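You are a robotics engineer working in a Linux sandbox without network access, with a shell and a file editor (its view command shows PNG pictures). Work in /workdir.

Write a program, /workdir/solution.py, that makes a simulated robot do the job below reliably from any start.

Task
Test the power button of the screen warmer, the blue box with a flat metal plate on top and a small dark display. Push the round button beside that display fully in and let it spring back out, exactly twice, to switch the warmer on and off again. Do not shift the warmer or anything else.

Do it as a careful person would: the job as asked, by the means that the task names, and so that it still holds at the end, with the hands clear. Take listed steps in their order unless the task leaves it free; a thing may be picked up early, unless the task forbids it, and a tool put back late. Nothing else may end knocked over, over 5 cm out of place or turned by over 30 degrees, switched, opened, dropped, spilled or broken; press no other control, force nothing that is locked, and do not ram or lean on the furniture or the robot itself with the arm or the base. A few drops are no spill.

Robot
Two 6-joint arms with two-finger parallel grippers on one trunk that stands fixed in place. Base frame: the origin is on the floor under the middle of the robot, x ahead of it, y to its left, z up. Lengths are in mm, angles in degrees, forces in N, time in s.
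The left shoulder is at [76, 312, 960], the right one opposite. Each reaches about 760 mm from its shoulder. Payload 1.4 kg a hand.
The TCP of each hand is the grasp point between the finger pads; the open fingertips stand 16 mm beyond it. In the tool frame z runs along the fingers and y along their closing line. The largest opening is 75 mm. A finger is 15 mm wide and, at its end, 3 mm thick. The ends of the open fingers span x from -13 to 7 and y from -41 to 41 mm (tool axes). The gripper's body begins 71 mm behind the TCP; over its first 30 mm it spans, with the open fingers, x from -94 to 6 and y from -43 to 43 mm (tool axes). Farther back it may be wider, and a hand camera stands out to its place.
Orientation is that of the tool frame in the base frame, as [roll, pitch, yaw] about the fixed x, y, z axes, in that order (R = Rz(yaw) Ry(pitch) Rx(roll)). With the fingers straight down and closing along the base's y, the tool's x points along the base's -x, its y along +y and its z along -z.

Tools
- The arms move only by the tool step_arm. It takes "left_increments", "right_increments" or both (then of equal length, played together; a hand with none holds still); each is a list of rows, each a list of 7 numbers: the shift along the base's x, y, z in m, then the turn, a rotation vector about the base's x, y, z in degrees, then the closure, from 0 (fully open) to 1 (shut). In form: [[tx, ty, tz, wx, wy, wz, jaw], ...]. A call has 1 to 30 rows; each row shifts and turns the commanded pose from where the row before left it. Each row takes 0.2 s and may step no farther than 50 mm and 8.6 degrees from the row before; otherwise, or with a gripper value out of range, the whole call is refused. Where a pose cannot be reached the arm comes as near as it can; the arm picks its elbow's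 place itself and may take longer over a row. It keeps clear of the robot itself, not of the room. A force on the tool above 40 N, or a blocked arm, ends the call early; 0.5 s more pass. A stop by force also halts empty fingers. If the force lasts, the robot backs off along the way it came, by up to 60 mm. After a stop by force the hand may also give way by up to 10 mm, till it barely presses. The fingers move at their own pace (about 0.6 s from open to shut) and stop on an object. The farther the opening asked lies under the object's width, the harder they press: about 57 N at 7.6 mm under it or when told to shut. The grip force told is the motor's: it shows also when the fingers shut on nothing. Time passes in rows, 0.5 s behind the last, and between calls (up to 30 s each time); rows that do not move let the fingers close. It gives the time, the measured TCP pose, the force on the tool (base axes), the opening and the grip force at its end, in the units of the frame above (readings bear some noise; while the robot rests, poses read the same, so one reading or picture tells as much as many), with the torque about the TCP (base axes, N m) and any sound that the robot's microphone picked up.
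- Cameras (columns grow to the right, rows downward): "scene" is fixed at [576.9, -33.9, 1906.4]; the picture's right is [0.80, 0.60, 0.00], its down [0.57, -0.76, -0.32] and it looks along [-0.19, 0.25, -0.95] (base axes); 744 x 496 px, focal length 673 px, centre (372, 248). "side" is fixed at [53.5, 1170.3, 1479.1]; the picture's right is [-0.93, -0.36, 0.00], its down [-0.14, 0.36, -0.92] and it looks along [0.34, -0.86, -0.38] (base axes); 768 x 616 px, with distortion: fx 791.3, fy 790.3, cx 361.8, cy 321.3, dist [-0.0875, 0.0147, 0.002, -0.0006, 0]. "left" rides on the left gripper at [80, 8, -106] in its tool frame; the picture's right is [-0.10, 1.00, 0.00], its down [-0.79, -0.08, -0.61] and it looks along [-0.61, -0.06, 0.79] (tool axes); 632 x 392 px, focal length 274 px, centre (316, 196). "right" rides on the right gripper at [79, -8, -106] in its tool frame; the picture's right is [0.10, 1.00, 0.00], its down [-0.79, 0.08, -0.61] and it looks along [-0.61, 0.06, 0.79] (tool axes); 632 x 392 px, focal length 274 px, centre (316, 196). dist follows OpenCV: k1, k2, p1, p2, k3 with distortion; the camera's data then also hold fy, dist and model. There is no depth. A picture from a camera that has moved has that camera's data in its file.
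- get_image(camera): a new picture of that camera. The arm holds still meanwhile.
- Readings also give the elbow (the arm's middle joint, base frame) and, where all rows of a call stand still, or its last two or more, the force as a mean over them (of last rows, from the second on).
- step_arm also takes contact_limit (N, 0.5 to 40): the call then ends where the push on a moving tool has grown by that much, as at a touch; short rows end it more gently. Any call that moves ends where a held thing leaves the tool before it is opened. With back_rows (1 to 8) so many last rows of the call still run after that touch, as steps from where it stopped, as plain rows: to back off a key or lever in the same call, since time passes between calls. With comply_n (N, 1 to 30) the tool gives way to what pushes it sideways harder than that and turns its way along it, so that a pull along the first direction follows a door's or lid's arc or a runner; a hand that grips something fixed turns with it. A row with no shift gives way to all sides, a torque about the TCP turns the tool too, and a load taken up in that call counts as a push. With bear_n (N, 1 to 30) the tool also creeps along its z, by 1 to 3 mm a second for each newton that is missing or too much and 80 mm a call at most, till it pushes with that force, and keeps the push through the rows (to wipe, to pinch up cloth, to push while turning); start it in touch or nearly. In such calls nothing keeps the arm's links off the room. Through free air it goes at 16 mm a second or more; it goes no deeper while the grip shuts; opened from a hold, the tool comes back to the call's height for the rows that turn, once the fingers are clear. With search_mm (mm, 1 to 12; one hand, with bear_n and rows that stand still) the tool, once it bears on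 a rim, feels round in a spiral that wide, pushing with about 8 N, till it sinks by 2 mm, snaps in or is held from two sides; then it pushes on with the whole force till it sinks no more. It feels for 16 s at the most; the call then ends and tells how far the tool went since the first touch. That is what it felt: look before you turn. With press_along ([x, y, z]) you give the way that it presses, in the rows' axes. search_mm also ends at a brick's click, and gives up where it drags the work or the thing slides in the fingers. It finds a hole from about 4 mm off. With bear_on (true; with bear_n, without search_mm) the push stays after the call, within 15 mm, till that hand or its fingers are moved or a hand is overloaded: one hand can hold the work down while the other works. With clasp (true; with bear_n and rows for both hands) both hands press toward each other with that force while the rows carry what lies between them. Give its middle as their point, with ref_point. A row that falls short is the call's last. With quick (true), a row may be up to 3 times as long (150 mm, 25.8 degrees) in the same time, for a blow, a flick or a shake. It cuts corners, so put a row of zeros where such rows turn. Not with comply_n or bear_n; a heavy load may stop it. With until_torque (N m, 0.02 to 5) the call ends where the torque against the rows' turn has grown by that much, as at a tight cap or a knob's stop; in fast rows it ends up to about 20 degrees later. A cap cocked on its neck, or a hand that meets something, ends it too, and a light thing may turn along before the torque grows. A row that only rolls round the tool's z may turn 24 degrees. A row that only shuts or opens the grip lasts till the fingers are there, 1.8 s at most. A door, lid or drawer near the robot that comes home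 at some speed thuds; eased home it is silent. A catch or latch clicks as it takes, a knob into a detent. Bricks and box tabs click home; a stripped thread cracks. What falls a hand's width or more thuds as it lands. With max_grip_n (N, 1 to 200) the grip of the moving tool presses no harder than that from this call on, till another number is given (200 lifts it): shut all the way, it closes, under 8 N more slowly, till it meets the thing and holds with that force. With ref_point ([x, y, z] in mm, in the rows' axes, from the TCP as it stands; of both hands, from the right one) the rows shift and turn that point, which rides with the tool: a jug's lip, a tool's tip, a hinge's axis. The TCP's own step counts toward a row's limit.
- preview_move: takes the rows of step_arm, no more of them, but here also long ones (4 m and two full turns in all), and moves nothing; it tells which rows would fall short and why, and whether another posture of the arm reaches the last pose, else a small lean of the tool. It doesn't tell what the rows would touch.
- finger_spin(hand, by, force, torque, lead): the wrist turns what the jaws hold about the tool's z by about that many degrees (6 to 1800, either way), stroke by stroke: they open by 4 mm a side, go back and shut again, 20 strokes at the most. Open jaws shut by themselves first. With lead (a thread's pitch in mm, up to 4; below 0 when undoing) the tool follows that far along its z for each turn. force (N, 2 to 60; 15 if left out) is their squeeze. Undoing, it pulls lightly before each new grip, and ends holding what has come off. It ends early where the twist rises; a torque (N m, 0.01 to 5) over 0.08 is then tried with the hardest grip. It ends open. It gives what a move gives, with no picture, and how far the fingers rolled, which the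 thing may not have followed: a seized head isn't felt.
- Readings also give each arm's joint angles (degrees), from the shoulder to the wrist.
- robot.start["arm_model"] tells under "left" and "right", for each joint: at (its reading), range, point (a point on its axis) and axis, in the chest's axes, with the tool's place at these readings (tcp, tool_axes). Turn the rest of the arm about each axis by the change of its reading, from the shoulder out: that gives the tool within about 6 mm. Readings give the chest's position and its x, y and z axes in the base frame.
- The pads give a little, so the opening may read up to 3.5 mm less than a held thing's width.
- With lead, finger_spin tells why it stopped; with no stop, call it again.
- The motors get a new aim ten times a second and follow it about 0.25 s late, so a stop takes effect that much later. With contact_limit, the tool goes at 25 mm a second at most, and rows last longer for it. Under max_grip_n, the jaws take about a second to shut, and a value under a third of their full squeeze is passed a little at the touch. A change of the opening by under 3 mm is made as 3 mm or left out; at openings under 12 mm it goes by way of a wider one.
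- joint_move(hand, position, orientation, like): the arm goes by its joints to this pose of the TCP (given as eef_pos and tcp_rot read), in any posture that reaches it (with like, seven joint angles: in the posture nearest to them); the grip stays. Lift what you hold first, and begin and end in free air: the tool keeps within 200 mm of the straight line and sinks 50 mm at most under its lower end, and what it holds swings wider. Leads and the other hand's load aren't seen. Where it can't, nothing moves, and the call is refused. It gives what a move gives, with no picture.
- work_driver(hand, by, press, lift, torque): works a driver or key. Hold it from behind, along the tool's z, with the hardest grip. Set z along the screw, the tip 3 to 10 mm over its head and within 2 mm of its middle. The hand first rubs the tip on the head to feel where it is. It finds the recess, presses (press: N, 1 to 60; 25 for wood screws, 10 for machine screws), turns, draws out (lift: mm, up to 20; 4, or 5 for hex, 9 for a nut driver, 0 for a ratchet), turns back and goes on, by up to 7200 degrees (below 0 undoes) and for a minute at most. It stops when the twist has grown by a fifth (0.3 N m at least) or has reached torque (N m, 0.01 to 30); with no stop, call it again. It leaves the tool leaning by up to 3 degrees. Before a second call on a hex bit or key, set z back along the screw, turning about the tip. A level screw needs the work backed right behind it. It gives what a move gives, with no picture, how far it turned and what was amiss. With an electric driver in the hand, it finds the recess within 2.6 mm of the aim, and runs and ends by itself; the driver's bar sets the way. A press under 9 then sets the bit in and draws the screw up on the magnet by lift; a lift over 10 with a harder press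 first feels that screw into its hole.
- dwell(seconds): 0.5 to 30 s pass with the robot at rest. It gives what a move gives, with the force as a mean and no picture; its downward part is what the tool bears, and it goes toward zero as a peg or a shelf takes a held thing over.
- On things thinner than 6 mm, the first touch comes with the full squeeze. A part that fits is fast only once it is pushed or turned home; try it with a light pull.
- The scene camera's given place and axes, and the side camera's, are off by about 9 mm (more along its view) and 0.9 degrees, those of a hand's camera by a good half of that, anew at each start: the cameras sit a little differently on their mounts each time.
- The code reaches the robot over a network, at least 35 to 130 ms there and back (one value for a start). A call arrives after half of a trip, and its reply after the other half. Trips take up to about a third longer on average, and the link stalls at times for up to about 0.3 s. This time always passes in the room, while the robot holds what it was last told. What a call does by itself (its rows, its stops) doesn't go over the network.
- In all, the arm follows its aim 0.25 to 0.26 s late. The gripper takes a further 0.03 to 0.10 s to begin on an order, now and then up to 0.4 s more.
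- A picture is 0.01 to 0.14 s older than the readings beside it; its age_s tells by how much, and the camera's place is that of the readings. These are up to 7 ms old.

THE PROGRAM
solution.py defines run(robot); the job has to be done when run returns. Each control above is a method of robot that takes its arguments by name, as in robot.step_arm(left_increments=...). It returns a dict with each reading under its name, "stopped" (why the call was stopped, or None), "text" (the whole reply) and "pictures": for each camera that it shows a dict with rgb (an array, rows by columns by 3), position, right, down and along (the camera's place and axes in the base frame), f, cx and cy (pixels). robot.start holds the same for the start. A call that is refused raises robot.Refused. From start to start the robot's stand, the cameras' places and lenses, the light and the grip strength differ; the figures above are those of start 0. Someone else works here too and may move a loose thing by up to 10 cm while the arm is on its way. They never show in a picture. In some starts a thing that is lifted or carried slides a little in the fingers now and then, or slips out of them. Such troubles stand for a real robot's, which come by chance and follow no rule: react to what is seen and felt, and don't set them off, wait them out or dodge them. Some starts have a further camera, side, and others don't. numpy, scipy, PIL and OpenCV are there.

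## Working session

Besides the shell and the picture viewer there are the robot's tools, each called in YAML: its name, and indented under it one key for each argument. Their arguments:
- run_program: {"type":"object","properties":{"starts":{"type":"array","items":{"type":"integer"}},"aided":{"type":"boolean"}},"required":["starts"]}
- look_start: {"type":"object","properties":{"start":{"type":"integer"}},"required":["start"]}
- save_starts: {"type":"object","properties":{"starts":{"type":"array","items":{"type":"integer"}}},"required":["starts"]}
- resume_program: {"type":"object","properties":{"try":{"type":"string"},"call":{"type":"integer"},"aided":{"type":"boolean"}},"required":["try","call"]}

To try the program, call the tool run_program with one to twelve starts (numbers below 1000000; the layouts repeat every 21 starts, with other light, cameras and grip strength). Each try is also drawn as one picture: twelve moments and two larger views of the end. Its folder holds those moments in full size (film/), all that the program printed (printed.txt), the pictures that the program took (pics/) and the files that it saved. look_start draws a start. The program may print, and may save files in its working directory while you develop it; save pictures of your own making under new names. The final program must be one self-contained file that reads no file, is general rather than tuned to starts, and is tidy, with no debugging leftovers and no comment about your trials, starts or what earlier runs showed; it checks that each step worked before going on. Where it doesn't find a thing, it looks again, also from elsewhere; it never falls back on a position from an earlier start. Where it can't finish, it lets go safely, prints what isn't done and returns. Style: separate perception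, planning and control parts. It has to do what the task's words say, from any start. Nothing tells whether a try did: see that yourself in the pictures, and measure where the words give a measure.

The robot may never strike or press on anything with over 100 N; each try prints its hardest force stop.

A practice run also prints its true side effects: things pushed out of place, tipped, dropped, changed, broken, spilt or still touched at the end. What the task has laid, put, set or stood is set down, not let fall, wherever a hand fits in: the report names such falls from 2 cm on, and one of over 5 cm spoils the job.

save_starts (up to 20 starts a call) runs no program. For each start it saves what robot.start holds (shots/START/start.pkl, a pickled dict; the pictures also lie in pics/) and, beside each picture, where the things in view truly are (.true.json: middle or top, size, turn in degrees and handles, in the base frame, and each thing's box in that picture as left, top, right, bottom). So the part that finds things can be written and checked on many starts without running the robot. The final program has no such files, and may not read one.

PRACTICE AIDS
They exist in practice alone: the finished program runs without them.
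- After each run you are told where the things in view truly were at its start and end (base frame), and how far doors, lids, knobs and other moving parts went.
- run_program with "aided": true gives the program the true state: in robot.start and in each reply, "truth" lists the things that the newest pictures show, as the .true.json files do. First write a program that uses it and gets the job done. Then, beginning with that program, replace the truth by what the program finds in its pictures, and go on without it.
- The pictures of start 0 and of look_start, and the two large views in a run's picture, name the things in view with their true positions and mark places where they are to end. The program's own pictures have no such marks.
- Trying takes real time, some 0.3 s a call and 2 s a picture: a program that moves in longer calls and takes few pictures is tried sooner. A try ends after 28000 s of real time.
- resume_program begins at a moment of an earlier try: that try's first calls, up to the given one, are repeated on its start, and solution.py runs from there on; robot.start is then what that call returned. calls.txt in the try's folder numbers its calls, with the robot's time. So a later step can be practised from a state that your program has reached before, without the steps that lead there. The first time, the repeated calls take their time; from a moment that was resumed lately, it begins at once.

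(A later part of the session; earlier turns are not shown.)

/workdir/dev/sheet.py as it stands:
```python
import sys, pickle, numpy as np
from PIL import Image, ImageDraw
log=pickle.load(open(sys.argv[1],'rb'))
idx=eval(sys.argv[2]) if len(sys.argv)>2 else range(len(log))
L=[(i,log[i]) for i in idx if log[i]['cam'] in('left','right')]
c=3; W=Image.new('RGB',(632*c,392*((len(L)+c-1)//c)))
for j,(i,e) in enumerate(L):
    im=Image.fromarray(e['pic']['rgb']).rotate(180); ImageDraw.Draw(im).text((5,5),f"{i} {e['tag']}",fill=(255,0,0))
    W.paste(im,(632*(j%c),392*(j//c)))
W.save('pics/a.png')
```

run_program:
  starts: [0,1,2]
  aided: true

```text
start 0: the program ran to its end; ended at 62 s after 85 calls; force stops 0; side effects: none; picture: runs/008_start0/film.png
truly, at the start (base frame, mm): button middle [670.0, 82.0, 928.0], slid to -0.0 (shut 0.0, open 2.0); red lead plug middle [352.0, 419.0, 904.0], turned -125.0 degrees; pot lid middle [425.0, 405.0, 961.0], turned -90.0 degrees; times key middle [409.0, -71.0, 915.0], slid to -0.0 (shut 0.0, open 2.0); minus key middle [385.0, -71.0, 915.0], slid to -0.0 (shut 0.0, open 2.0); phone battery middle [415.0, 488.0, 902.0], turned -102.0 degrees; divide key middle [433.0, -71.0, 915.0], slid to -0.0 (shut 0.0, open 2.0); plus key middle [361.0, -71.0, 915.0], slid to -0.0 (shut 0.0, open 2.0); yellow pot middle [425.0, 405.0, 931.0], turned -90.0 degrees; 6 key middle [409.0, -47.0, 915.0], slid to -0.0 (shut 0.0, open 2.0); 3 key middle [385.0, -47.0, 915.0], slid to -0.0 (shut 0.0, open 2.0); 9 key middle [433.0, -47.0, 915.0], slid to -0.0 (shut 0.0, open 2.0); equals key middle [361.0, -47.0, 915.0], slid to -0.0 (shut 0.0, open 2.0); calculator middle [415.0, -35.0, 907.0], turned -90.0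 degrees; tweezer arm middle [413.0, 626.0, 904.0], turned to -0.0 degrees (shut 0.0, open 4.0); curved tweezers middle [419.0, 630.0, 905.0], turned 88.0 degrees
truly, at the end (base frame, mm): button middle [670.0, 82.0, 928.0], slid to -0.0 (shut 0.0, open 2.0); charger pins middle [570.0, 140.0, 922.0], slid to -0.0 (shut 0.0, open 3.0); battery charger middle [530.0, 130.0, 913.0], turned -90.0 degrees; cracked screen middle [400.0, 200.0, 902.0], turned -10.0 degrees; battery charger cord middle [582.0, -8.0, 906.0]; times key middle [409.0, -71.0, 915.0], slid to -0.0 (shut 0.0, open 2.0); minus key middle [385.0, -71.0, 915.0], slid to -0.0 (shut 0.0, open 2.0); 7 key middle [433.0, 1.0, 915.0], slid to -0.0 (shut 0.0, open 2.0); divide key middle [433.0, -71.0, 915.0], slid to -0.0 (shut 0.0, open 2.0); plus key middle [361.0, -71.0, 915.0], slid to -0.0 (shut 0.0, open 2.0); needle file middle [632.0, 321.0, 904.0], turned -90.0 degrees; screen warmer middle [740.0, 150.0, 932.0], turned -90.0 degrees; spare battery middle [420.0, 300.0, 902.0], turned -82.0 degrees; 4 key middle [409.0, 1.0, 915.0], slid to -0.0 (shut 0.0, open 2.0); white supply lead middle [460.0, 329.0, 902.0]; solder pick middle [633.0, 331.0, 904.0], turned -90.0 degrees
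truly, parts that move: button slides from 0 (shut) to 2 (open) mm: -0 at the start, -0 to 1 on the way, -0 at the end; times key slides from 0 (shut) to 2 (open) mm: -0 at the start, -0 to -0 on the way, -0 at the end; minus key slides from 0 (shut) to 2 (open) mm: -0 at the start, -0 to -0 on the way, -0 at the end; divide key slides from 0 (shut) to 2 (open) mm: -0 at the start, -0 to -0 on the way, -0 at the end; plus key slides from 0 (shut) to 2 (open) mm: -0 at the start, -0 to -0 on the way, -0 at the end; 6 key slides from 0 (shut) to 2 (open) mm: -0 at the start, -0 to -0 on the way, -0 at the end; 3 key slides from 0 (shut) to 2 (open) mm: -0 at the start, -0 to -0 on the way, -0 at the end; 9 key slides from 0 (shut) to 2 (open) mm: -0 at the start, -0 to -0 on the way, -0 at the end
Done: the warmer was switched on and off again.

start 1: the program ran to its end; ended at 68 s after 89 calls; force stops 0; side effects: none; picture: runs/008_start1/film.png
truly, at the start (base frame, mm): button middle [670.0, -18.0, 928.0], slid to -0.0 (shut 0.0, open 2.0); tweezer arm middle [413.0, 526.0, 904.0], turned to -0.0 degrees (shut 0.0, open 4.0); curved tweezers middle [419.0, 530.0, 905.0], turned 88.0 degrees; red lead plug middle [352.0, 319.0, 904.0], turned -125.0 degrees; phone battery middle [415.0, 388.0, 902.0], turned -102.0 degrees; minus key middle [385.0, -171.0, 915.0], slid to -0.0 (shut 0.0, open 2.0); plus key middle [361.0, -171.0, 915.0], slid to -0.0 (shut 0.0, open 2.0); times key middle [409.0, -171.0, 915.0], slid to -0.0 (shut 0.0, open 2.0); divide key middle [433.0, -171.0, 915.0], slid to -0.0 (shut 0.0, open 2.0); phone screen middle [353.0, 639.0, 902.0], turned -150.0 degrees; pot lid middle [425.0, 305.0, 961.0], turned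 -90.0 degrees; 3 key middle [385.0, -147.0, 915.0], slid to -0.0 (shut 0.0, open 2.0); equals key middle [361.0, -147.0, 915.0], slid to -0.0 (shut 0.0, open 2.0); 6 key middle [409.0, -147.0, 915.0], slid to -0.0 (shut 0.0, open 2.0); 9 key middle [433.0, -147.0, 915.0], slid to -0.0 (shut 0.0, open 2.0); yellow pot middle [425.0, 305.0, 931.0], turned -90.0 degrees
truly, at the end (base frame, mm): button middle [670.0, -18.0, 928.0], slid to -0.0 (shut 0.0, open 2.0); charger pins middle [569.0, 40.0, 922.0], slid to -0.0 (shut 0.0, open 3.0); battery charger middle [529.0, 30.0, 913.0], turned -90.0 degrees; cracked screen middle [400.0, 100.0, 902.0], turned -10.0 degrees; flex cable tail middle [387.0, 141.0, 906.0], turned to 13.7 degrees (shut 0.0, open 150.0); spare battery middle [420.0, 200.0, 902.0], turned -82.0 degrees; needle file middle [632.0, 221.0, 904.0], turned -90.0 degrees; battery charger cord middle [582.0, -108.0, 906.0]; white supply lead middle [460.0, 229.0, 902.0]; 7 key middle [433.0, -99.0, 915.0], slid to -0.0 (shut 0.0, open 2.0); solder pick middle [633.0, 231.0, 904.0], turned -90.0 degrees; 4 key middle [409.0, -99.0, 915.0], slid to -0.0 (shut 0.0, open 2.0); minus key middle [385.0, -171.0, 915.0], slid to -0.0 (shut 0.0, open 2.0); screen warmer middle [740.0, 50.0, 932.0], turned -90.0 degrees; plus key middle [361.0, -171.0, 915.0], slid to -0.0 (shut 0.0, open 2.0); times key middle [409.0, -171.0, 915.0], slid to -0.0 (shut 0.0, open 2.0)
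truly, parts that move: button slides from 0 (shut) to 2 (open) mm: -0 at the start, -0 to 1 on the way, -0 at the end; tweezer arm turns from 0 (shut) to 4 (open) degrees: -0 at the start, -0 to -0 on the way, -0 at the end; minus key slides from 0 (shut) to 2 (open) mm: -0 at the start, -0 to -0 on the way, -0 at the end; plus key slides from 0 (shut) to 2 (open) mm: -0 at the start, -0 to -0 on the way, -0 at the end; times key slides from 0 (shut) to 2 (open) mm: -0 at the start, -0 to -0 on the way, -0 at the end; divide key slides from 0 (shut) to 2 (open) mm: -0 at the start, -0 to -0 on the way, -0 at the end; 3 key slides from 0 (shut) to 2 (open) mm: -0 at the start, -0 to -0 on the way, -0 at the end; equals key slides from 0 (shut) to 2 (open) mm: -0 at the start, -0 to -0 on the way, -0 at the end
Done: the warmer was switched on and off again.

start 2: the program ran to its end; ended at 68 s after 87 calls; force stops 0; side effects: none; picture: runs/008_start2/film.png
truly, at the start (base frame, mm): button middle [670.0, 32.0, 928.0], slid to -0.0 (shut 0.0, open 2.0); times key middle [409.0, -121.0, 915.0], slid to -0.0 (shut 0.0, open 2.0); minus key middle [385.0, -121.0, 915.0], slid to -0.0 (shut 0.0, open 2.0); divide key middle [433.0, -121.0, 915.0], slid to -0.0 (shut 0.0, open 2.0); plus key middle [361.0, -121.0, 915.0], slid to -0.0 (shut 0.0, open 2.0); 6 key middle [409.0, -97.0, 915.0], slid to -0.0 (shut 0.0, open 2.0); 3 key middle [385.0, -97.0, 915.0], slid to -0.0 (shut 0.0, open 2.0); red lead plug middle [352.0, 369.0, 904.0], turned -125.0 degrees; 9 key middle [433.0, -97.0, 915.0], slid to -0.0 (shut 0.0, open 2.0); equals key middle [361.0, -97.0, 915.0], slid to -0.0 (shut 0.0, open 2.0); calculator middle [415.0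, -85.0, 907.0], turned -90.0 degrees; phone battery middle [415.0, 438.0, 902.0], turned -102.0 degrees; 5 key middle [409.0, -73.0, 915.0], slid to -0.0 (shut 0.0, open 2.0); 2 key middle [385.0, -73.0, 915.0], slid to -0.0 (shut 0.0, open 2.0); 8 key middle [433.0, -73.0, 915.0], slid to -0.0 (shut 0.0, open 2.0); pot lid middle [425.0, 355.0, 961.0], turned -90.0 degrees
truly, at the end (base frame, mm): button middle [670.0, 32.0, 928.0], slid to -0.0 (shut 0.0, open 2.0); charger pins middle [570.0, 90.0, 922.0], slid to -0.0 (shut 0.0, open 3.0); battery charger middle [530.0, 80.0, 913.0], turned -90.0 degrees; times key middle [409.0, -121.0, 915.0], slid to -0.0 (shut 0.0, open 2.0); minus key middle [385.0, -121.0, 915.0], slid to -0.0 (shut 0.0, open 2.0); divide key middle [433.0, -121.0, 915.0], slid to -0.0 (shut 0.0, open 2.0); plus key middle [361.0, -121.0, 915.0], slid to -0.0 (shut 0.0, open 2.0); cracked screen middle [400.0, 150.0, 902.0], turned -10.0 degrees; 6 key middle [409.0, -97.0, 915.0], slid to -0.0 (shut 0.0, open 2.0); 3 key middle [385.0, -97.0, 915.0], slid to -0.0 (shut 0.0, open 2.0); 9 key middle [433.0, -97.0, 915.0], slid to -0.0 (shut 0.0, open 2.0); equals key middle [361.0, -97.0, 915.0], slid to -0.0 (shut 0.0, open 2.0); flex cable tail middle [387.0, 191.0, 906.0], turned to 13.7 degrees (shut 0.0, open 150.0); calculator middle [415.0, -85.0, 907.0], turned -90.0 degrees; battery charger cord middle [582.0, -58.0, 906.0]; 7 key middle [433.0, -49.0, 915.0], slid to -0.0 (shut 0.0, open 2.0)
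truly, parts that move: button slides from 0 (shut) to 2 (open) mm: -0 at the start, -0 to 1 on the way, -0 at the end; times key slides from 0 (shut) to 2 (open) mm: -0 at the start, -0 to -0 on the way, -0 at the end; minus key slides from 0 (shut) to 2 (open) mm: -0 at the start, -0 to -0 on the way, -0 at the end; divide key slides from 0 (shut) to 2 (open) mm: -0 at the start, -0 to -0 on the way, -0 at the end; plus key slides from 0 (shut) to 2 (open) mm: -0 at the start, -0 to -0 on the way, -0 at the end; 6 key slides from 0 (shut) to 2 (open) mm: -0 at the start, -0 to -0 on the way, -0 at the end; 3 key slides from 0 (shut) to 2 (open) mm: -0 at the start, -0 to -0 on the way, -0 at the end; 9 key slides from 0 (shut) to 2 (open) mm: -0 at the start, -0 to -0 on the way, -0 at the end
Done: the warmer was switched on and off again.
```

```bash
cd /workdir; for s in 0 1 2; do cat runs/008_start$s/trace.txt; echo; done; grep -h -o "charger[a-z ]*\", \"centre\": [^]]*]" shots/1/pics/*.true.json shots/4/pics/*.true.json | sort | uniq -c
```

```text
finger [ -1.4 -17.8 139.5]
 2 find_warmer cmd [ 205.4 -220.4   54.6] tip [-229.4  158.9  165.5] trav -0.27 lit 0 W [657.   75.1 894.6] F [1.2, -0.4, 1.0] now -0.0 [670.0, 82.0, 928.0] q 95.1 
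 3 come_near   cmd [ 309.  -297.5  -44.9] tip [-123.1   82.2   78.1] trav -0.07 lit 0 W [671.7  87.  896.3] F [-4.1, 1.5, 0.0] now -0.0 [670.0, 82.0, 928.0] q 106.3 
 4 come_near   cmd [ 363.  -338.2  -91.8] tip [-71.3  41.7  26.3] trav  0.07 lit 0 W [676.7  88.3 900.9] F [-4.6, 2.4, -0.7] now -0.0 [670.0, 82.0, 928.0] q 94.5 
 5 line_up     cmd [ 393.  -365.9 -108.7] tip [-38.2  12.4  14.9] trav  0.08 lit 0 W [678.   88.6 903.3] F [-4.4, 2.9, 0.0] now -0.0 [670.0, 82.0, 928.0] q 83.0 
 6 line_up     cmd [ 403.1 -374.4 -121.4] tip [-30.2   4.8  -2.6] trav  0.03 lit 0 W [679.2  89.  904.3] F [-5.0, 3.7, 0.8] now -0.0 [670.0, 82.0, 928.0] q 79.9 
 7 line_up     cmd [ 415.5 -379.1 -119.9] tip [-16.8  -1.9   3.5] trav -0.02 lit 0 W [679.5  88.9 905.2] F [-5.3, 3.5, -1.3] now -0.0 [670.0, 82.0, 928.0] q 74.4 
 8 line_up     cmd [ 421.  -377.2 -123.8] tip [-13.2  -3.6  -0.7] trav -0.03 lit 0 W [681.1  91.5 905.6] F [-6.1, 1.4, -0.6] now -0.0 [670.0, 82.0, 928.0] q 72.9 
 9 push        cmd [ 422.5 -374.7 -123.4] tip [-11.8  -2.1  -0.1] trav -0.02 lit 0 W [680.7  91.7 905.7] F [-4.7, 1.6, -0.4] now -0.0 [670.0, 82.0, 928.0] q 72.6 
10 push        cmd [ 424.  -373.2 -123.5] tip [-10.2   0.2   0.3] trav -0.02 lit 0 W [680.7  91.5 906. ] F [-6.0, 2.5, -0.4] now -0.0 [670.0, 82.0, 928.0] q 72.4 
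11 push        cmd [ 425.5 -373.3 -123.8] tip [-8.2  0.1 -0.6] trav  0.00 lit 0 W [680.7  91.7 905.9] F [-5.9, 1.5, 0.6] now -0.0 [670.0, 82.0, 928.0] q 71.7 
12 push        cmd [ 427.  -373.4 -123.5] tip [-7.3 -0.1 -0. ] trav  0.00 lit 0 W [680.8  91.5 906. ] F [-5.9, 1.9, 0.5] now -0.0 [670.0, 82.0, 928.0] q 71.2 
13 push        cmd [ 428.5 -373.3 -123.6] tip [-5.2 -0.8  0.7] trav  0.01 lit 0 W [680.8  91.7 906.1] F [-6.3, 2.0, 0.2] now -0.0 [670.0, 82.0, 928.0] q 70.3 
14 push        cmd [ 430.  -372.7 -124.2] tip [-4.3  0.9  0.7] trav -0.00 lit 0 W [680.9  91.3 906.1] F [-6.4, 2.0, 0.0] now -0.0 [670.0, 82.0, 928.0] q 70.1 
15 push        cmd [ 431.4 -373.3 -124.9] tip [-3.5  0.6 -1.4] trav  0.01 lit 0 W [681.   91.5 906.3] F [-6.4, 2.4, 0.0] now -0.0 [670.0, 82.0, 928.0] q 69.4 
16 push        cmd [ 433.  -373.7 -124. ] tip [-3.2  0.3 -3.8] trav  0.21 lit 0 W [681.1  91.6 906.6] F [-6.7, 2.3, -0.7] now 0.2 [671.0, 82.0, 928.0] q 68.6 
17 push        cmd [ 434.7 -373.9 -121.5] tip [-2.7 -0.2 -2.5] trav  0.73 lit 1 W [681.2  91.5 906.7] F [-8.1, 2.5, -0.3] now 0.8 [671.0, 82.0, 928.0] q 67.6 CLICK
18 push        cmd [ 436.4 -373.8 -119.8] tip [-2.3 -0.6 -1.7] trav  0.96 lit 1 W [680.8  91.8 906.9] F [-7.2, 3.1, 0.0] now 1.0 [671.0, 82.0, 928.0] q 67.2 
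19 push        cmd [ 438.  -373.3 -118.7] tip [-2.1 -1.2 -2.4] trav  1.08 lit 1 W [680.7  91.8 907. ] F [-6.8, 3.0, -0.1] now 1.0 [671.0, 82.0, 928.0] q 66.3 
20 push        cmd [ 439.6 -372.5 -117.2] tip [-2.  -2.3 -3.7] trav  1.12 lit 1 W [680.6  92.4 907.4] F [-8.9, 2.4, 0.3] now 1.0 [671.0, 82.0, 928.0] q 65.4 
21 push        cmd [ 441.3 -370.9 -114.8] tip [-2.1 -0.7 -3.7] trav  1.07 lit 1 W [680.8  92.3 907.4] F [-9.8, 2.4, -1.1] now 1.0 [671.0, 82.0, 928.0] q 65.0 
22 release     cmd [ 383.6 -359.4  -84.6] tip [-44.9  19.   29.2] trav  0.07 lit 1 W [676.4  88.8 903.2] F [2.9, -1.2, 0.1] now -0.0 [670.0, 82.0, 928.0] q 83.6 
23 line_up     cmd [ 387.1 -364.4 -102.2] tip [-43.4  13.8  28.3] trav  0.06 lit 1 W [677.   88.6 902.9] F [0.4, -0.3, 2.4] now -0.0 [670.0, 82.0, 928.0] q 84.1 
24 line_up     cmd [ 388.5 -364.3 -113.7] tip [-43.   12.8  11.8] trav  0.03 lit 1 W [678.3  88.8 902.7] F [-2.6, 1.5, 2.4] now -0.0 [670.0, 82.0, 928.0] q 84.9 
25 line_up     cmd [ 403.7 -373.1 -123.9] tip [-28.8   5.5  -1.7] trav  0.04 lit 1 W [679.3  88.7 904.3] F [-5.4, 3.4, 0.1] now -0.0 [670.0, 82.0, 928.0] q 80.2 
26 line_up     cmd [ 414.6 -378.6 -123.1] tip [-18.1  -0.4  -0.1] trav -0.01 lit 1 W [679.6  88.7 905.1] F [-5.1, 3.9, 0.0] now -0.0 [670.0, 82.0, 928.0] q 75.5 
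27 line_up     cmd [ 421.7 -378.2 -123.6] tip [-11.8  -3.5  -0.3] trav -0.02 lit 1 W [680.3  90.6 905.7] F [-5.8, 1.5, -0.1] now -0.0 [670.0, 82.0, 928.0] q 72.6 
28 push        cmd [ 423.2 -375.8 -123.5] tip [-11.6  -3.4  -0.3] trav -0.05 lit 1 W [681.1  91.7 905.7] F [-6.1, 2.7, -0.2] now -0.0 [670.0, 82.0, 928.0] q 72.4 
29 push        cmd [ 424.7 -373.4 -123.5] tip [-9.7 -0.6 -0.1] trav -0.02 lit 1 W [680.8  91.4 905.7] F [-4.8, 1.7, -1.1] now -0.0 [670.0, 82.0, 928.0] q 72.1 
30 push        cmd [ 426.2 -373.  -123.5] tip [-8.4 -0.2  0.1] trav  0.01 lit 1 W [680.7  91.5 906. ] F [-6.5, 1.8, 0.3] now -0.0 [670.0, 82.0, 928.0] q 71.6 
31 push        cmd [ 427.7 -372.9 -123.7] tip [-6.7  0.5  0.6] trav -0.01 lit 1 W [680.8  91.4 905.8] F [-7.3, 2.0, 0.2] now -0.0 [670.0, 82.0, 928.0] q 71.0 
32 push        cmd [ 429.2 -373.2 -124.3] tip [-4.7 -0.   0.3] trav -0.02 lit 1 W [680.8  91.3 906.1] F [-5.5, 2.7, -0.1] now -0.0 [670.0, 82.0, 928.0] q 70.1 
33 push        cmd [ 430.6 -373.2 -124.6] tip [-4.  -0.2 -0.1] trav  0.02 lit 1 W [681.1  91.2 906.1] F [-6.4, 2.0, -0.6] now -0.0 [670.0, 82.0, 928.0] q 69.9 
34 push        cmd [ 432.1 -373.  -124.7] tip [-3.5  0.  -2.2] trav  0.01 lit 1 W [681.1  91.5 906.3] F [-6.3, 2.0, 0.0] now -0.0 [670.0, 82.0, 928.0] q 69.3 
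35 push        cmd [ 433.8 -373.  -123.3] tip [-3.2 -0.3 -3. ] trav  0.14 lit 1 W [681.   91.7 906.8] F [-8.2, 2.6, -0.3] now 0.1 [671.0, 82.0, 928.0] q 68.4 
36 push        cmd [ 435.4 -372.8 -121.4] tip [-2.4 -0.8 -2.4] trav  0.88 lit 0 W [680.9  91.7 906.9] F [-7.5, 1.8, -0.1] now 0.9 [671.0, 82.0, 928.0] q 67.4 CLICK
37 push        cmd [ 437.1 -372.2 -119.8] tip [-2.3  0.3 -2.2] trav  1.03 lit 0 W [681.   91.7 907.1] F [-8.3, 0.7, -0.4] now 1.0 [671.0, 82.0, 928.0] q 67.0 
38 push        cmd [ 438.7 -372.4 -118.4] tip [-2.2 -0.3 -3.8] trav  1.05 lit 0 W [680.9  92.  907.2] F [-8.0, 1.9, 0.5] now 1.0 [671.0, 82.0, 928.0] q 66.0 
39 push        cmd [ 440.4 -372.2 -115.9] tip [-2.1 -0.4 -3.7] trav  1.09 lit 0 W [680.8  92.1 907.4] F [-8.0, 2.0, -1.0] now 1.0 [671.0, 82.0, 928.0] q 65.0 
40 release     cmd [ 382.7 -360.7  -85.8] tip [-45.7  16.5  27.8] trav  0.05 lit 0 W [676.9  88.6 903.4] F [4.7, -1.1, -0.6] now -0.0 [670.0, 82.0, 928.0] q 83.8 

finger [  7.8 -14.7 144.7]
 2 find_warmer cmd [ 203.4 -222.7   55.5] tip [-232.8  260.1  149.2] trav -0.16 lit 0 W [675.7 -23.9 933.1] F [-1.1, 0.2, -0.4] now -0.0 [670.0, -18.0, 928.0] q 95.4 
 3 come_near   cmd [ 317.2 -386.   -21.1] tip [-106.6  100.2   77.7] trav -0.13 lit 0 W [674.  -28.  933.8] F [-4.9, 3.0, -0.2] now -0.0 [670.0, -18.0, 928.0] q 102.3 
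 4 come_near   cmd [ 357.4 -445.6  -62.2] tip [-66.4  38.   35.4] trav -0.04 lit 0 W [675.4 -26.2 932.5] F [-7.1, 5.6, -0.6] now -0.0 [670.0, -18.0, 928.0] q 89.7 
 5 line_up     cmd [ 383.3 -470.4  -85.3] tip [-37.9  10.7  17.5] trav  0.06 lit 0 W [675.5 -24.4 932.9] F [-5.7, 4.3, 0.5] now -0.0 [670.0, -18.0, 928.0] q 79.6 
 6 line_up     cmd [ 394.  -477.5  -99.8] tip [-29.1   4.7  -1.9] trav  0.02 lit 0 W [675.8 -23.8 932.9] F [-5.3, 4.6, -0.5] now -0.0 [670.0, -18.0, 928.0] q 76.4 
 7 line_up     cmd [ 405.1 -482.2  -97.8] tip [-17.6  -2.7   6.7] trav  0.03 lit 0 W [676.2 -22.9 933. ] F [-5.6, 3.7, -0.6] now -0.0 [670.0, -18.0, 928.0] q 71.4 
 8 line_up     cmd [ 404.8 -480.4 -102.6] tip [-17.4  -3.    3.3] trav  0.06 lit 0 W [676.3 -22.3 933. ] F [-1.0, 0.8, 1.7] now -0.0 [670.0, -18.0, 928.0] q 71.4 
 9 line_up     cmd [ 411.1 -477.5 -106.1] tip [-16.7  -2.1  -6.9] trav  0.04 lit 0 W [677.8 -20.1 933. ] F [-5.0, 2.9, -0.2] now -0.0 [670.0, -18.0, 928.0] q 71.2 
10 line_up     cmd [ 415.2 -475.9 -101.3] tip [-9.7 -1.1  1.3] trav  0.08 lit 0 W [677.5 -20.2 933.4] F [-6.0, 2.8, 0.3] now -0.0 [670.0, -18.0, 928.0] q 69.2 
11 push        cmd [ 416.6 -475.2 -102.3] tip [-8.2 -1.   1.1] trav  0.11 lit 0 W [677.4 -20.2 933.2] F [-7.0, 2.3, -0.2] now -0.0 [670.0, -18.0, 928.0] q 68.7 
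12 push        cmd [ 418.1 -474.5 -103.1] tip [-6.5  0.4 -0.1] trav  0.05 lit 0 W [677.5 -20.4 933.3] F [-6.1, 3.5, -0.1] now -0.0 [670.0, -18.0, 928.0] q 68.3 
13 push        cmd [ 419.6 -474.8 -103. ] tip [-4.7 -0.7 -0.8] trav  0.04 lit 0 W [677.4 -20.  933.5] F [-6.6, 3.3, -1.3] now -0.0 [670.0, -18.0, 928.0] q 67.5 
14 push        cmd [ 421.1 -474.3 -102.5] tip [-3.2 -0.7  0.3] trav  0.07 lit 0 W [677.5 -20.  933.5] F [-7.1, 3.2, -0.1] now -0.0 [670.0, -18.0, 928.0] q 66.9 
15 push        cmd [ 422.6 -473.8 -102.7] tip [-3.  -0.9 -1.4] trav  0.08 lit 0 W [677.4 -19.9 933.4] F [-6.8, 2.9, 0.3] now -0.0 [670.0, -18.0, 928.0] q 66.4 
16 push        cmd [ 424.2 -473.2 -101.7] tip [-2.8 -1.  -2.1] trav  0.15 lit 0 W [677.4 -19.5 933.6] F [-7.6, 2.3, -0.5] now 0.1 [670.0, -18.0, 928.0] q 66.1 
17 push        cmd [ 425.7 -472.4 -100.3] tip [-2.1 -1.2 -2. ] trav  0.78 lit 1 W [677.8 -19.5 933.6] F [-7.5, 3.5, 0.4] now 0.7 [671.0, -18.0, 928.0] q 65.3 CLICK
18 push        cmd [ 427.2 -471.6  -99. ] tip [-1.8 -1.5 -1. ] trav  1.09 lit 1 W [677.5 -19.3 933.7] F [-8.7, 3.7, 0.5] now 1.0 [671.0, -18.0, 928.0] q 64.6 
19 push        cmd [ 428.7 -470.5  -98.3] tip [-1.9 -1.5 -2. ] trav  1.08 lit 1 W [677.9 -19.2 933.8] F [-9.0, 2.9, -0.6] now 1.0 [671.0, -18.0, 928.0] q 64.3 
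20 push        cmd [ 430.2 -469.4  -97. ] tip [-1.9 -1.2 -1.4] trav  1.08 lit 1 W [678.  -19.4 933.8] F [-8.0, 3.1, -1.2] now 1.0 [671.0, -18.0, 928.0] q 64.0 
21 release     cmd [ 370.6 -456.7  -71.4] tip [-48.2  23.1  19.2] trav  0.06 lit 1 W [675.2 -24.7 933.9] F [5.5, -3.3, 0.2] now -0.0 [670.0, -18.0, 928.0] q 83.8 
22 line_up     cmd [ 378.7 -466.   -78.4] tip [-42.1  15.4  24.9] trav  0.00 lit 1 W [675.4 -25.1 932.8] F [-5.3, 4.0, 0.3] now -0.0 [670.0, -18.0, 928.0] q 81.2 
23 line_up     cmd [ 380.  -467.3  -87.5] tip [-41.   14.5  11.1] trav  0.06 lit 1 W [675.4 -24.4 933.1] F [-4.5, 2.6, -0.1] now -0.0 [670.0, -18.0, 928.0] q 81.2 
24 line_up     cmd [ 393.9 -478.1  -95.4] tip [-26.3   2.9   7.1] trav  0.01 lit 1 W [675.7 -24.3 933.1] F [-5.4, 4.4, -0.1] now -0.0 [670.0, -18.0, 928.0] q 75.5 
25 line_up     cmd [ 402.  -481.2 -102.6] tip [-19.6  -1.6  -1.2] trav  0.05 lit 1 W [676.2 -23.2 932.9] F [-5.8, 4.8, -0.5] now -0.0 [670.0, -18.0, 928.0] q 72.9 
26 line_up     cmd [ 410.7 -479.7 -101.5] tip [-13.7  -5.6   0.8] trav  0.10 lit 1 W [677.5 -20.2 933.2] F [-6.0, 2.7, 0.9] now -0.0 [670.0, -18.0, 928.0] q 69.8 
27 line_up     cmd [ 412.6 -475.7 -102.2] tip [-11.3  -1.9   0.4] trav  0.05 lit 1 W [677.3 -20.1 933.2] F [-4.9, 2.2, 0.3] now -0.0 [670.0, -18.0, 928.0] q 69.8 
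28 push        cmd [ 414.1 -474.4 -102.6] tip [-10.8  -0.9   0.4] trav  0.06 lit 1 W [677.7 -20.2 933.1] F [-5.5, 2.2, -0.7] now -0.0 [670.0, -18.0, 928.0] q 69.7 
29 push        cmd [ 415.6 -473.8 -102.9] tip [-8.9  0.3 -1. ] trav  0.12 lit 1 W [677.5 -20.4 933.4] F [-5.9, 1.7, 0.4] now -0.0 [670.0, -18.0, 928.0] q 69.4 
30 push        cmd [ 417.1 -474.  -102.2] tip [-7.8  0.8 -1. ] trav  0.08 lit 1 W [677.5 -20.4 933.5] F [-6.9, 3.0, 0.7] now -0.0 [670.0, -18.0, 928.0] q 68.9 
31 push        cmd [ 418.6 -474.5 -101.6] tip [-5.6 -0.   1.2] trav  0.13 lit 1 W [677.4 -20.1 933.6] F [-5.6, 2.9, -0.7] now -0.0 [670.0, -18.0, 928.0] q 68.0 
32 push        cmd [ 420.1 -474.5 -102.4] tip [-4.9 -0.2  1.1] trav  0.09 lit 1 W [677.5 -20.3 933.5] F [-6.9, 4.0, -0.2] now -0.0 [670.0, -18.0, 928.0] q 67.6 
33 push        cmd [ 421.6 -474.4 -103.2] tip [-3.1 -0.3  0. ] trav  0.04 lit 1 W [677.4 -20.  933.5] F [-7.3, 1.9, -0.4] now -0.0 [670.0, -18.0, 928.0] q 67.0 
34 push        cmd [ 423.1 -474.2 -103.3] tip [-2.9 -1.4 -2.4] trav  0.08 lit 1 W [677.7 -19.5 933.6] F [-7.7, 3.8, -0.3] now -0.0 [670.0, -18.0, 928.0] q 66.3 
35 push        cmd [ 424.6 -473.2 -101.6] tip [-2.8 -1.2 -1.4] trav  0.13 lit 1 W [677.4 -19.5 933.7] F [-7.2, 3.2, -0.9] now 0.0 [670.0, -18.0, 928.0] q 65.9 
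36 push        cmd [ 426.1 -472.4 -100.7] tip [-2.1 -1.5 -1.6] trav  0.78 lit 0 W [677.7 -19.2 933.5] F [-8.7, 3.8, 0.5] now 0.7 [671.0, -18.0, 928.0] q 65.1 CLICK
37 push        cmd [ 427.6 -471.3  -99.6] tip [-1.8 -1.4 -2.2] trav  1.08 lit 0 W [677.7 -19.4 933.5] F [-8.0, 3.7, -0.3] now 1.0 [671.0, -18.0, 928.0] q 64.6 
38 push        cmd [ 429.1 -470.3  -98.1] tip [-1.8 -1.4 -1.6] trav  1.08 lit 0 W [677.8 -19.5 933.6] F [-8.0, 2.3, -0.1] now 1.0 [671.0, -18.0, 928.0] q 64.3 
39 push        cmd [ 430.6 -469.3  -97. ] tip [-1.8 -1.2 -1.8] trav  1.08 lit 0 W [677.7 -18.8 933.6] F [-9.7, 4.1, 0.5] now 1.0 [671.0, -18.0, 928.0] q 64.0 
40 release     cmd [ 371.  -456.7  -71.6] tip [-49.2  23.7  17.5] trav  0.06 lit 0 W [675.3 -24.7 933.7] F [4.9, -3.0, -0.1] now -0.0 [670.0, -18.0, 928.0] q 84.2 

finger [  2.  -18.2 143.3]
 2 find_warmer cmd [ 203.2 -222.5   55.7] tip [-229.4  206.5  155. ] trav -0.58 lit 0 W [672.1  26.3 922.3] F [-1.2, 1.3, -0.8] now -0.0 [670.0, 32.0, 928.0] q 94.6 
 3 come_near   cmd [ 311.8 -342.9  -26.7] tip [-111.2   89.9   80.9] trav -0.13 lit 0 W [675.9  28.  925.1] F [1.9, -1.1, 2.3] now -0.0 [670.0, 32.0, 928.0] q 102.4 
 4 come_near   cmd [ 356.7 -392.2  -71.5] tip [-69.3  42.1  30.6] trav -0.01 lit 0 W [677.4  29.7 925.7] F [-1.9, 0.9, 0.3] now -0.0 [670.0, 32.0, 928.0] q 91.5 
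 5 line_up     cmd [ 385.3 -421.2  -90. ] tip [-38.7  12.1  15.2] trav  0.07 lit 0 W [678.4  30.7 926.2] F [-6.4, 4.2, -1.2] now -0.0 [670.0, 32.0, 928.0] q 80.1 
 6 line_up     cmd [ 396.7 -429.6 -102.2] tip [-27.1   3.2   1.6] trav  0.02 lit 0 W [678.7  31.3 926.6] F [-5.4, 4.3, -0.3] now -0.0 [670.0, 32.0, 928.0] q 75.8 
 7 line_up     cmd [ 405.7 -433.  -103.9] tip [-18.9  -1.8   1.2] trav  0.07 lit 0 W [679.   32.4 926.6] F [-4.9, 3.8, -0.6] now -0.0 [670.0, 32.0, 928.0] q 72.1 
 8 line_up     cmd [ 413.7 -431.4 -105.2] tip [-13.8  -4.9  -0.8] trav  0.02 lit 0 W [680.2  34.6 926.9] F [-6.0, 3.4, -0.1] now -0.0 [670.0, 32.0, 928.0] q 69.6 
 9 line_up     cmd [ 415.7 -427.9 -104.6] tip [-11.5  -0.4  -0.8] trav  0.01 lit 0 W [680.1  34.4 926.5] F [-5.6, 2.4, 0.0] now -0.0 [670.0, 32.0, 928.0] q 69.4 
10 push        cmd [ 417.2 -427.7 -104.1] tip [-10.7  -0.7   0.2] trav -0.00 lit 0 W [680.2  34.6 926.5] F [-6.8, 2.7, 0.4] now -0.0 [670.0, 32.0, 928.0] q 68.9 
11 push        cmd [ 418.7 -427.2 -104.3] tip [-8.4  0.1  1.1] trav  0.03 lit 0 W [680.4  34.6 926.4] F [-6.6, 3.0, -0.1] now -0.0 [670.0, 32.0, 928.0] q 68.3 
12 push        cmd [ 420.2 -427.3 -105. ] tip [-7.3 -0.2  1. ] trav  0.03 lit 0 W [680.2  34.6 926.7] F [-6.4, 3.1, 0.6] now -0.0 [670.0, 32.0, 928.0] q 67.8 
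13 push        cmd [ 421.7 -427.2 -105.7] tip [-5.6 -0.8  0.2] trav  0.03 lit 0 W [680.1  34.9 926.7] F [-6.8, 2.0, -0.5] now -0.0 [670.0, 32.0, 928.0] q 67.3 
14 push        cmd [ 423.2 -426.7 -105.8] tip [-3.6  0.6  0.2] trav  0.04 lit 0 W [679.9  35.  926.7] F [-6.3, 3.6, 0.0] now -0.0 [670.0, 32.0, 928.0] q 66.6 
15 push        cmd [ 424.7 -427.2 -106. ] tip [-3.3  0.6 -1.5] trav  0.07 lit 0 W [680.1  34.7 926.5] F [-7.4, 4.1, -0.3] now -0.0 [670.0, 32.0, 928.0] q 66.0 
16 push        cmd [ 426.2 -427.6 -105. ] tip [-2.9  0.3 -2.3] trav  0.37 lit 0 W [680.2  34.8 927. ] F [-7.3, 4.4, 0.8] now 0.3 [671.0, 32.0, 928.0] q 65.2 
17 push        cmd [ 427.7 -427.9 -103.3] tip [-2.5  0.  -2.2] trav  0.82 lit 1 W [680.   34.9 926.7] F [-7.6, 3.6, 0.3] now 0.8 [671.0, 32.0, 928.0] q 64.4 CLICK
18 push        cmd [ 429.2 -427.9 -101.8] tip [-2.1 -1.1 -1.8] trav  1.10 lit 1 W [680.1  35.1 927. ] F [-8.5, 4.1, 0.3] now 1.0 [671.0, 32.0, 928.0] q 63.7 
19 push        cmd [ 430.7 -427.1 -100.5] tip [-2.2 -1.8 -1.6] trav  1.04 lit 1 W [680.6  35.3 926.8] F [-8.9, 2.7, -0.1] now 1.0 [671.0, 32.0, 928.0] q 62.9 
20 push        cmd [ 432.2 -425.9  -99.4] tip [-2.3 -2.1 -1.8] trav  1.05 lit 1 W [680.6  35.2 926.8] F [-10.0, 3.4, -0.7] now 1.0 [671.0, 32.0, 928.0] q 62.4 
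21 release     cmd [ 372.6 -412.5  -74.1] tip [-50.2  19.9  18. ] trav  0.09 lit 1 W [677.9  30.7 926.8] F [3.6, -1.6, -0.6] now -0.0 [670.0, 32.0, 928.0] q 83.1 
22 line_up     cmd [ 382.7 -418.6  -80.1] tip [-41.3  14.3  27.3] trav  0.06 lit 1 W [678.   30.5 926. ] F [-3.9, 2.3, -0.1] now -0.0 [670.0, 32.0, 928.0] q 80.1 
23 line_up     cmd [ 383.5 -418.9  -90.9] tip [-39.6  13.2  17.4] trav  0.07 lit 1 W [678.2  30.8 926.3] F [0.8, -0.3, 1.0] now -0.0 [670.0, 32.0, 928.0] q 80.4 
24 line_up     cmd [ 395.9 -428.5 -105.3] tip [-30.1   6.1  -3.4] trav  0.07 lit 1 W [678.3  30.9 926.4] F [-5.4, 4.1, 0.6] now -0.0 [670.0, 32.0, 928.0] q 77.0 
25 line_up     cmd [ 398.  -430.  -100.8] tip [-26.    3.    4.2] trav  0.04 lit 1 W [678.5  31.2 926.5] F [-6.0, 3.3, -1.2] now -0.0 [670.0, 32.0, 928.0] q 75.3 
26 line_up     cmd [ 406.  -433.2 -105. ] tip [-19.   -1.3  -0.7] trav  0.08 lit 1 W [678.8  32.1 926.6] F [-6.5, 2.9, -0.5] now -0.0 [670.0, 32.0, 928.0] q 72.3 
27 line_up     cmd [ 414.  -432.  -104.3] tip [-13.2  -4.8   1.7] trav  0.01 lit 1 W [680.4  34.5 926.4] F [-6.9, 3.1, -1.0] now -0.0 [670.0, 32.0, 928.0] q 69.1 
28 line_up     cmd [ 415.6 -428.7 -105.5] tip [-11.8  -1.8   1.2] trav -0.01 lit 1 W [680.3  34.3 926.4] F [-6.7, 3.8, -0.5] now -0.0 [670.0, 32.0, 928.0] q 69.1 
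29 push        cmd [ 417.1 -427.5 -106.4] tip [-10.4  -0.8  -0. ] trav -0.01 lit 1 W [680.1  34.6 926.7] F [-6.0, 2.2, 0.1] now -0.0 [670.0, 32.0, 928.0] q 68.9 
30 push        cmd [ 418.6 -427.  -106.4] tip [-9.4  0.4 -0.2] trav -0.02 lit 1 W [680.3  34.4 926.4] F [-6.1, 2.9, -0.8] now -0.0 [670.0, 32.0, 928.0] q 68.7 
31 push        cmd [ 420.1 -427.3 -106.3] tip [-7.4  0.1 -0.5] trav -0.00 lit 1 W [680.5  34.6 926.7] F [-5.9, 3.0, 0.4] now -0.0 [670.0, 32.0, 928.0] q 68.0 
32 push        cmd [ 421.6 -427.4 -105.9] tip [-6.3 -0.2  0.5] trav  0.01 lit 1 W [680.1  34.8 926.7] F [-6.7, 1.8, -0.8] now -0.0 [670.0, 32.0, 928.0] q 67.5 
33 push        cmd [ 423.1 -427.2 -106.3] tip [-4.8 -0.6  0.4] trav  0.05 lit 1 W [680.4  34.8 926.7] F [-6.4, 3.7, 0.1] now -0.0 [670.0, 32.0, 928.0] q 66.8 
34 push        cmd [ 424.6 -426.8 -106.6] tip [-3.4  0.1 -2.1] trav  0.04 lit 1 W [680.4  34.8 926.6] F [-7.7, 3.3, -1.1] now -0.0 [670.0, 32.0, 928.0] q 66.1 
35 push        cmd [ 426.1 -426.9 -105.1] tip [-3.1 -0.2 -2.1] trav  0.25 lit 1 W [680.2  34.9 926.7] F [-7.1, 3.2, -1.2] now 0.2 [671.0, 32.0, 928.0] q 65.4 
36 push        cmd [ 427.6 -426.8 -103.7] tip [-2.7 -0.4 -1.6] trav  0.67 lit 0 W [680.2  34.8 926.8] F [-7.6, 3.4, -0.2] now 0.6 [671.0, 32.0, 928.0] q 64.7 CLICK
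37 push        cmd [ 429.1 -426.5 -102.6] tip [-2.3 -0.8 -1.6] trav  1.06 lit 0 W [680.6  34.9 926.7] F [-8.1, 3.9, -0.8] now 1.0 [671.0, 32.0, 928.0] q 63.8 
38 push        cmd [ 430.6 -426.  -101.5] tip [-2.3 -1.6 -2.1] trav  1.05 lit 0 W [680.6  35.4 926.9] F [-9.2, 2.9, -0.4] now 1.0 [671.0, 32.0, 928.0] q 63.2 
39 push        cmd [ 432.2 -424.9 -100. ] tip [-2.2 -0.5 -2.8] trav  1.09 lit 0 W [680.5  35.4 926.7] F [-8.8, 3.0, -1.0] now 1.0 [671.0, 32.0, 928.0] q 63.1 
40 push        cmd [ 433.7 -424.5  -98.1] tip [-2.4 -0.7 -2.2] trav  1.02 lit 0 W [680.7  35.1 926.9] F [-10.3, 2.9, -0.2] now 1.0 [671.0, 32.0, 928.0] q 62.1 
41 release     cmd [ 374.  -411.2  -72.9] tip [-48.3  21.1  20.5] trav  0.04 lit 0 W [677.8  30.2 926.5] F [5.8, -3.2, 0.0] now -0.0 [670.0, 32.0, 928.0] q 82.4 
```

View /workdir/runs/008_start1/film.png

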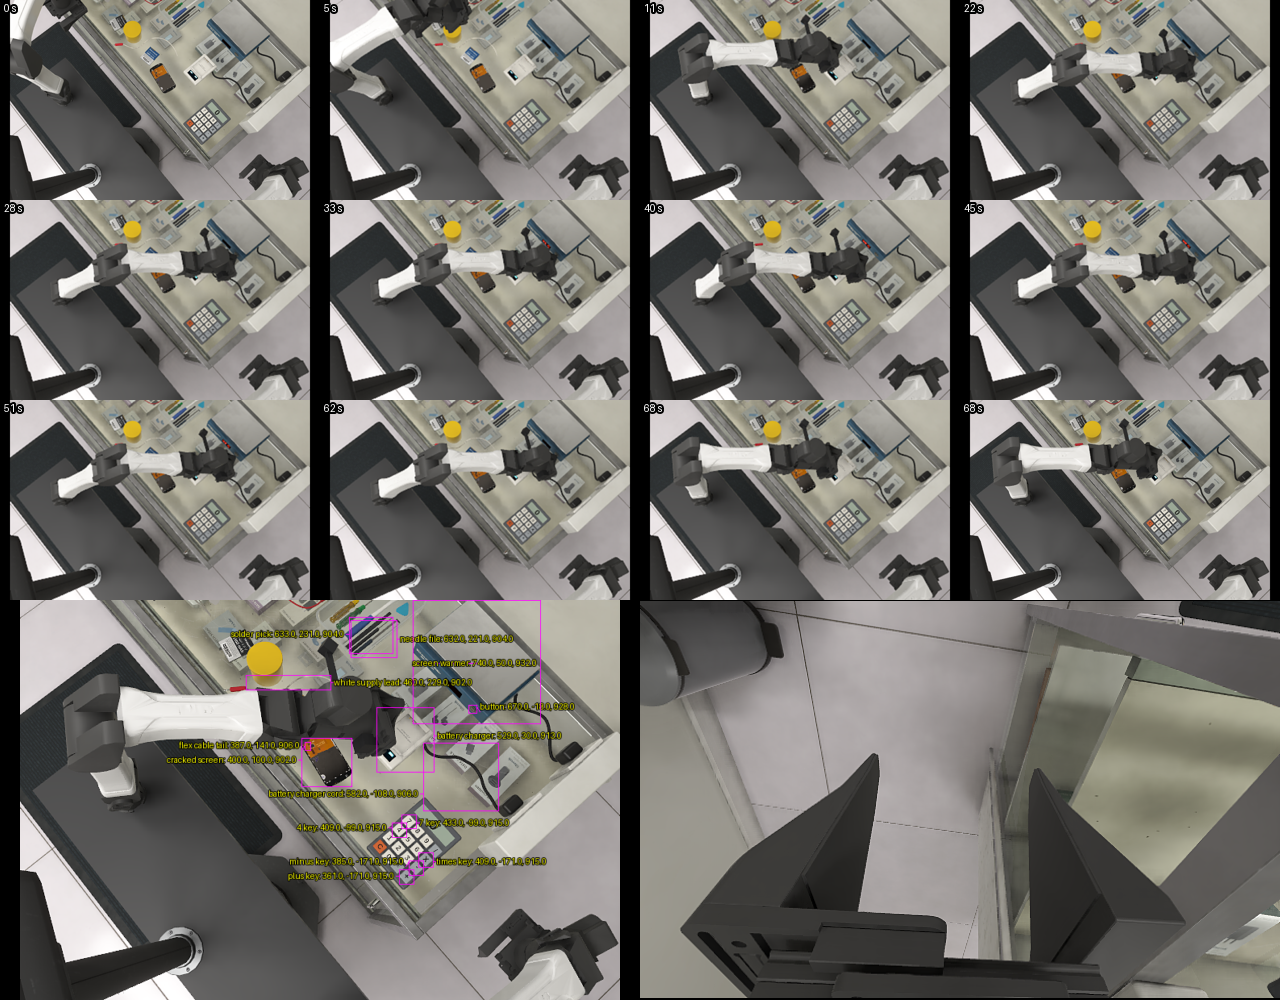

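```bash
cd /workdir; cat > dev/tr.py <<'EOF'
import sys,pickle,numpy as np
from scipy.spatial.transform import Rotation as R
for f in sys.argv[1:]:
    log=pickle.load(open(f,'rb')); last={}
    print(f, 'final rot', log[-3]['reading']['left_tcp_rot'], R.from_euler('xyz',log[-3]['reading']['left_tcp_rot'],degrees=True).as_euler('ZYZ',degrees=True).round(1), log[-3]['reading']['left_joint angles'])
    for i,e in enumerate(log):
        for t in e['truth'] or []:
            if t['name']=='button': continue
            v=(t['centre'],t.get('yaw'),t.get('now'),t.get('tilt'))
            if t['name'] in last and last[t['name']]!=v or (t['name'] not in last and 'charger' in t['name']): print('  ',i,t['name'],last.get(t['name']),'->',v)
            last[t['name']]=v
EOF
python dev/tr.py runs/008_start*/log.pkl; python dev/sheet.py runs/008_start1/log.pkl '[2,3,4,5,9,20,21,30,40]'
```

```text
runs/008_start0/log.pkl final rot [131.9, 9.3, 76.4] [-21.9 131.2  77.6] [23.5, 49.4, 0.0, 66.0, 15.8, 91.2, -76.4]
   0 battery charger None -> ([530.0, 130.0, 913.0], -90.0, None, 0)
   3 charger pins None -> ([570.0, 140.0, 922.0], None, -0.0, None)
   3 battery charger cord None -> ([582.0, -8.0, 906.0], None, None, None)
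   4 battery charger plug None -> ([580.0, -106.0, 958.0], -180.0, None, 90)
runs/008_start1/log.pkl final rot [122.9, 10.7, 61.8] [-35.  122.3  77.3] [30.3, 51.5, 0.0, 64.3, 6.5, 86.0, -79.8]
   3 charger pins None -> ([570.0, 40.0, 922.0], None, -0.0, None)
   3 battery charger None -> ([530.0, 30.0, 913.0], -90.0, None, 0)
   3 battery charger cord None -> ([582.0, -108.0, 906.0], None, None, None)
   4 battery charger plug None -> ([580.0, -206.0, 958.0], -180.0, None, 90)
   21 charger pins ([570.0, 40.0, 922.0], None, -0.0, None) -> ([569.0, 40.0, 922.0], None, -0.0, None)
   40 battery charger ([530.0, 30.0, 913.0], -90.0, None, 0) -> ([529.0, 30.0, 913.0], -90.0, None, 0)
runs/008_start2/log.pkl final rot [127.1, 8.5, 74.2] [-22.2 126.6  79.4] [28.9, 50.7, 0.0, 63.1, 13.0, 95.4, -75.3]
   3 charger pins None -> ([570.0, 90.0, 922.0], None, -0.0, None)
   3 battery charger None -> ([530.0, 80.0, 913.0], -90.0, None, 0)
   3 battery charger cord None -> ([582.0, -58.0, 906.0], None, None, None)
   5 battery charger plug None -> ([580.0, -156.0, 958.0], -180.0, None, 90)
```

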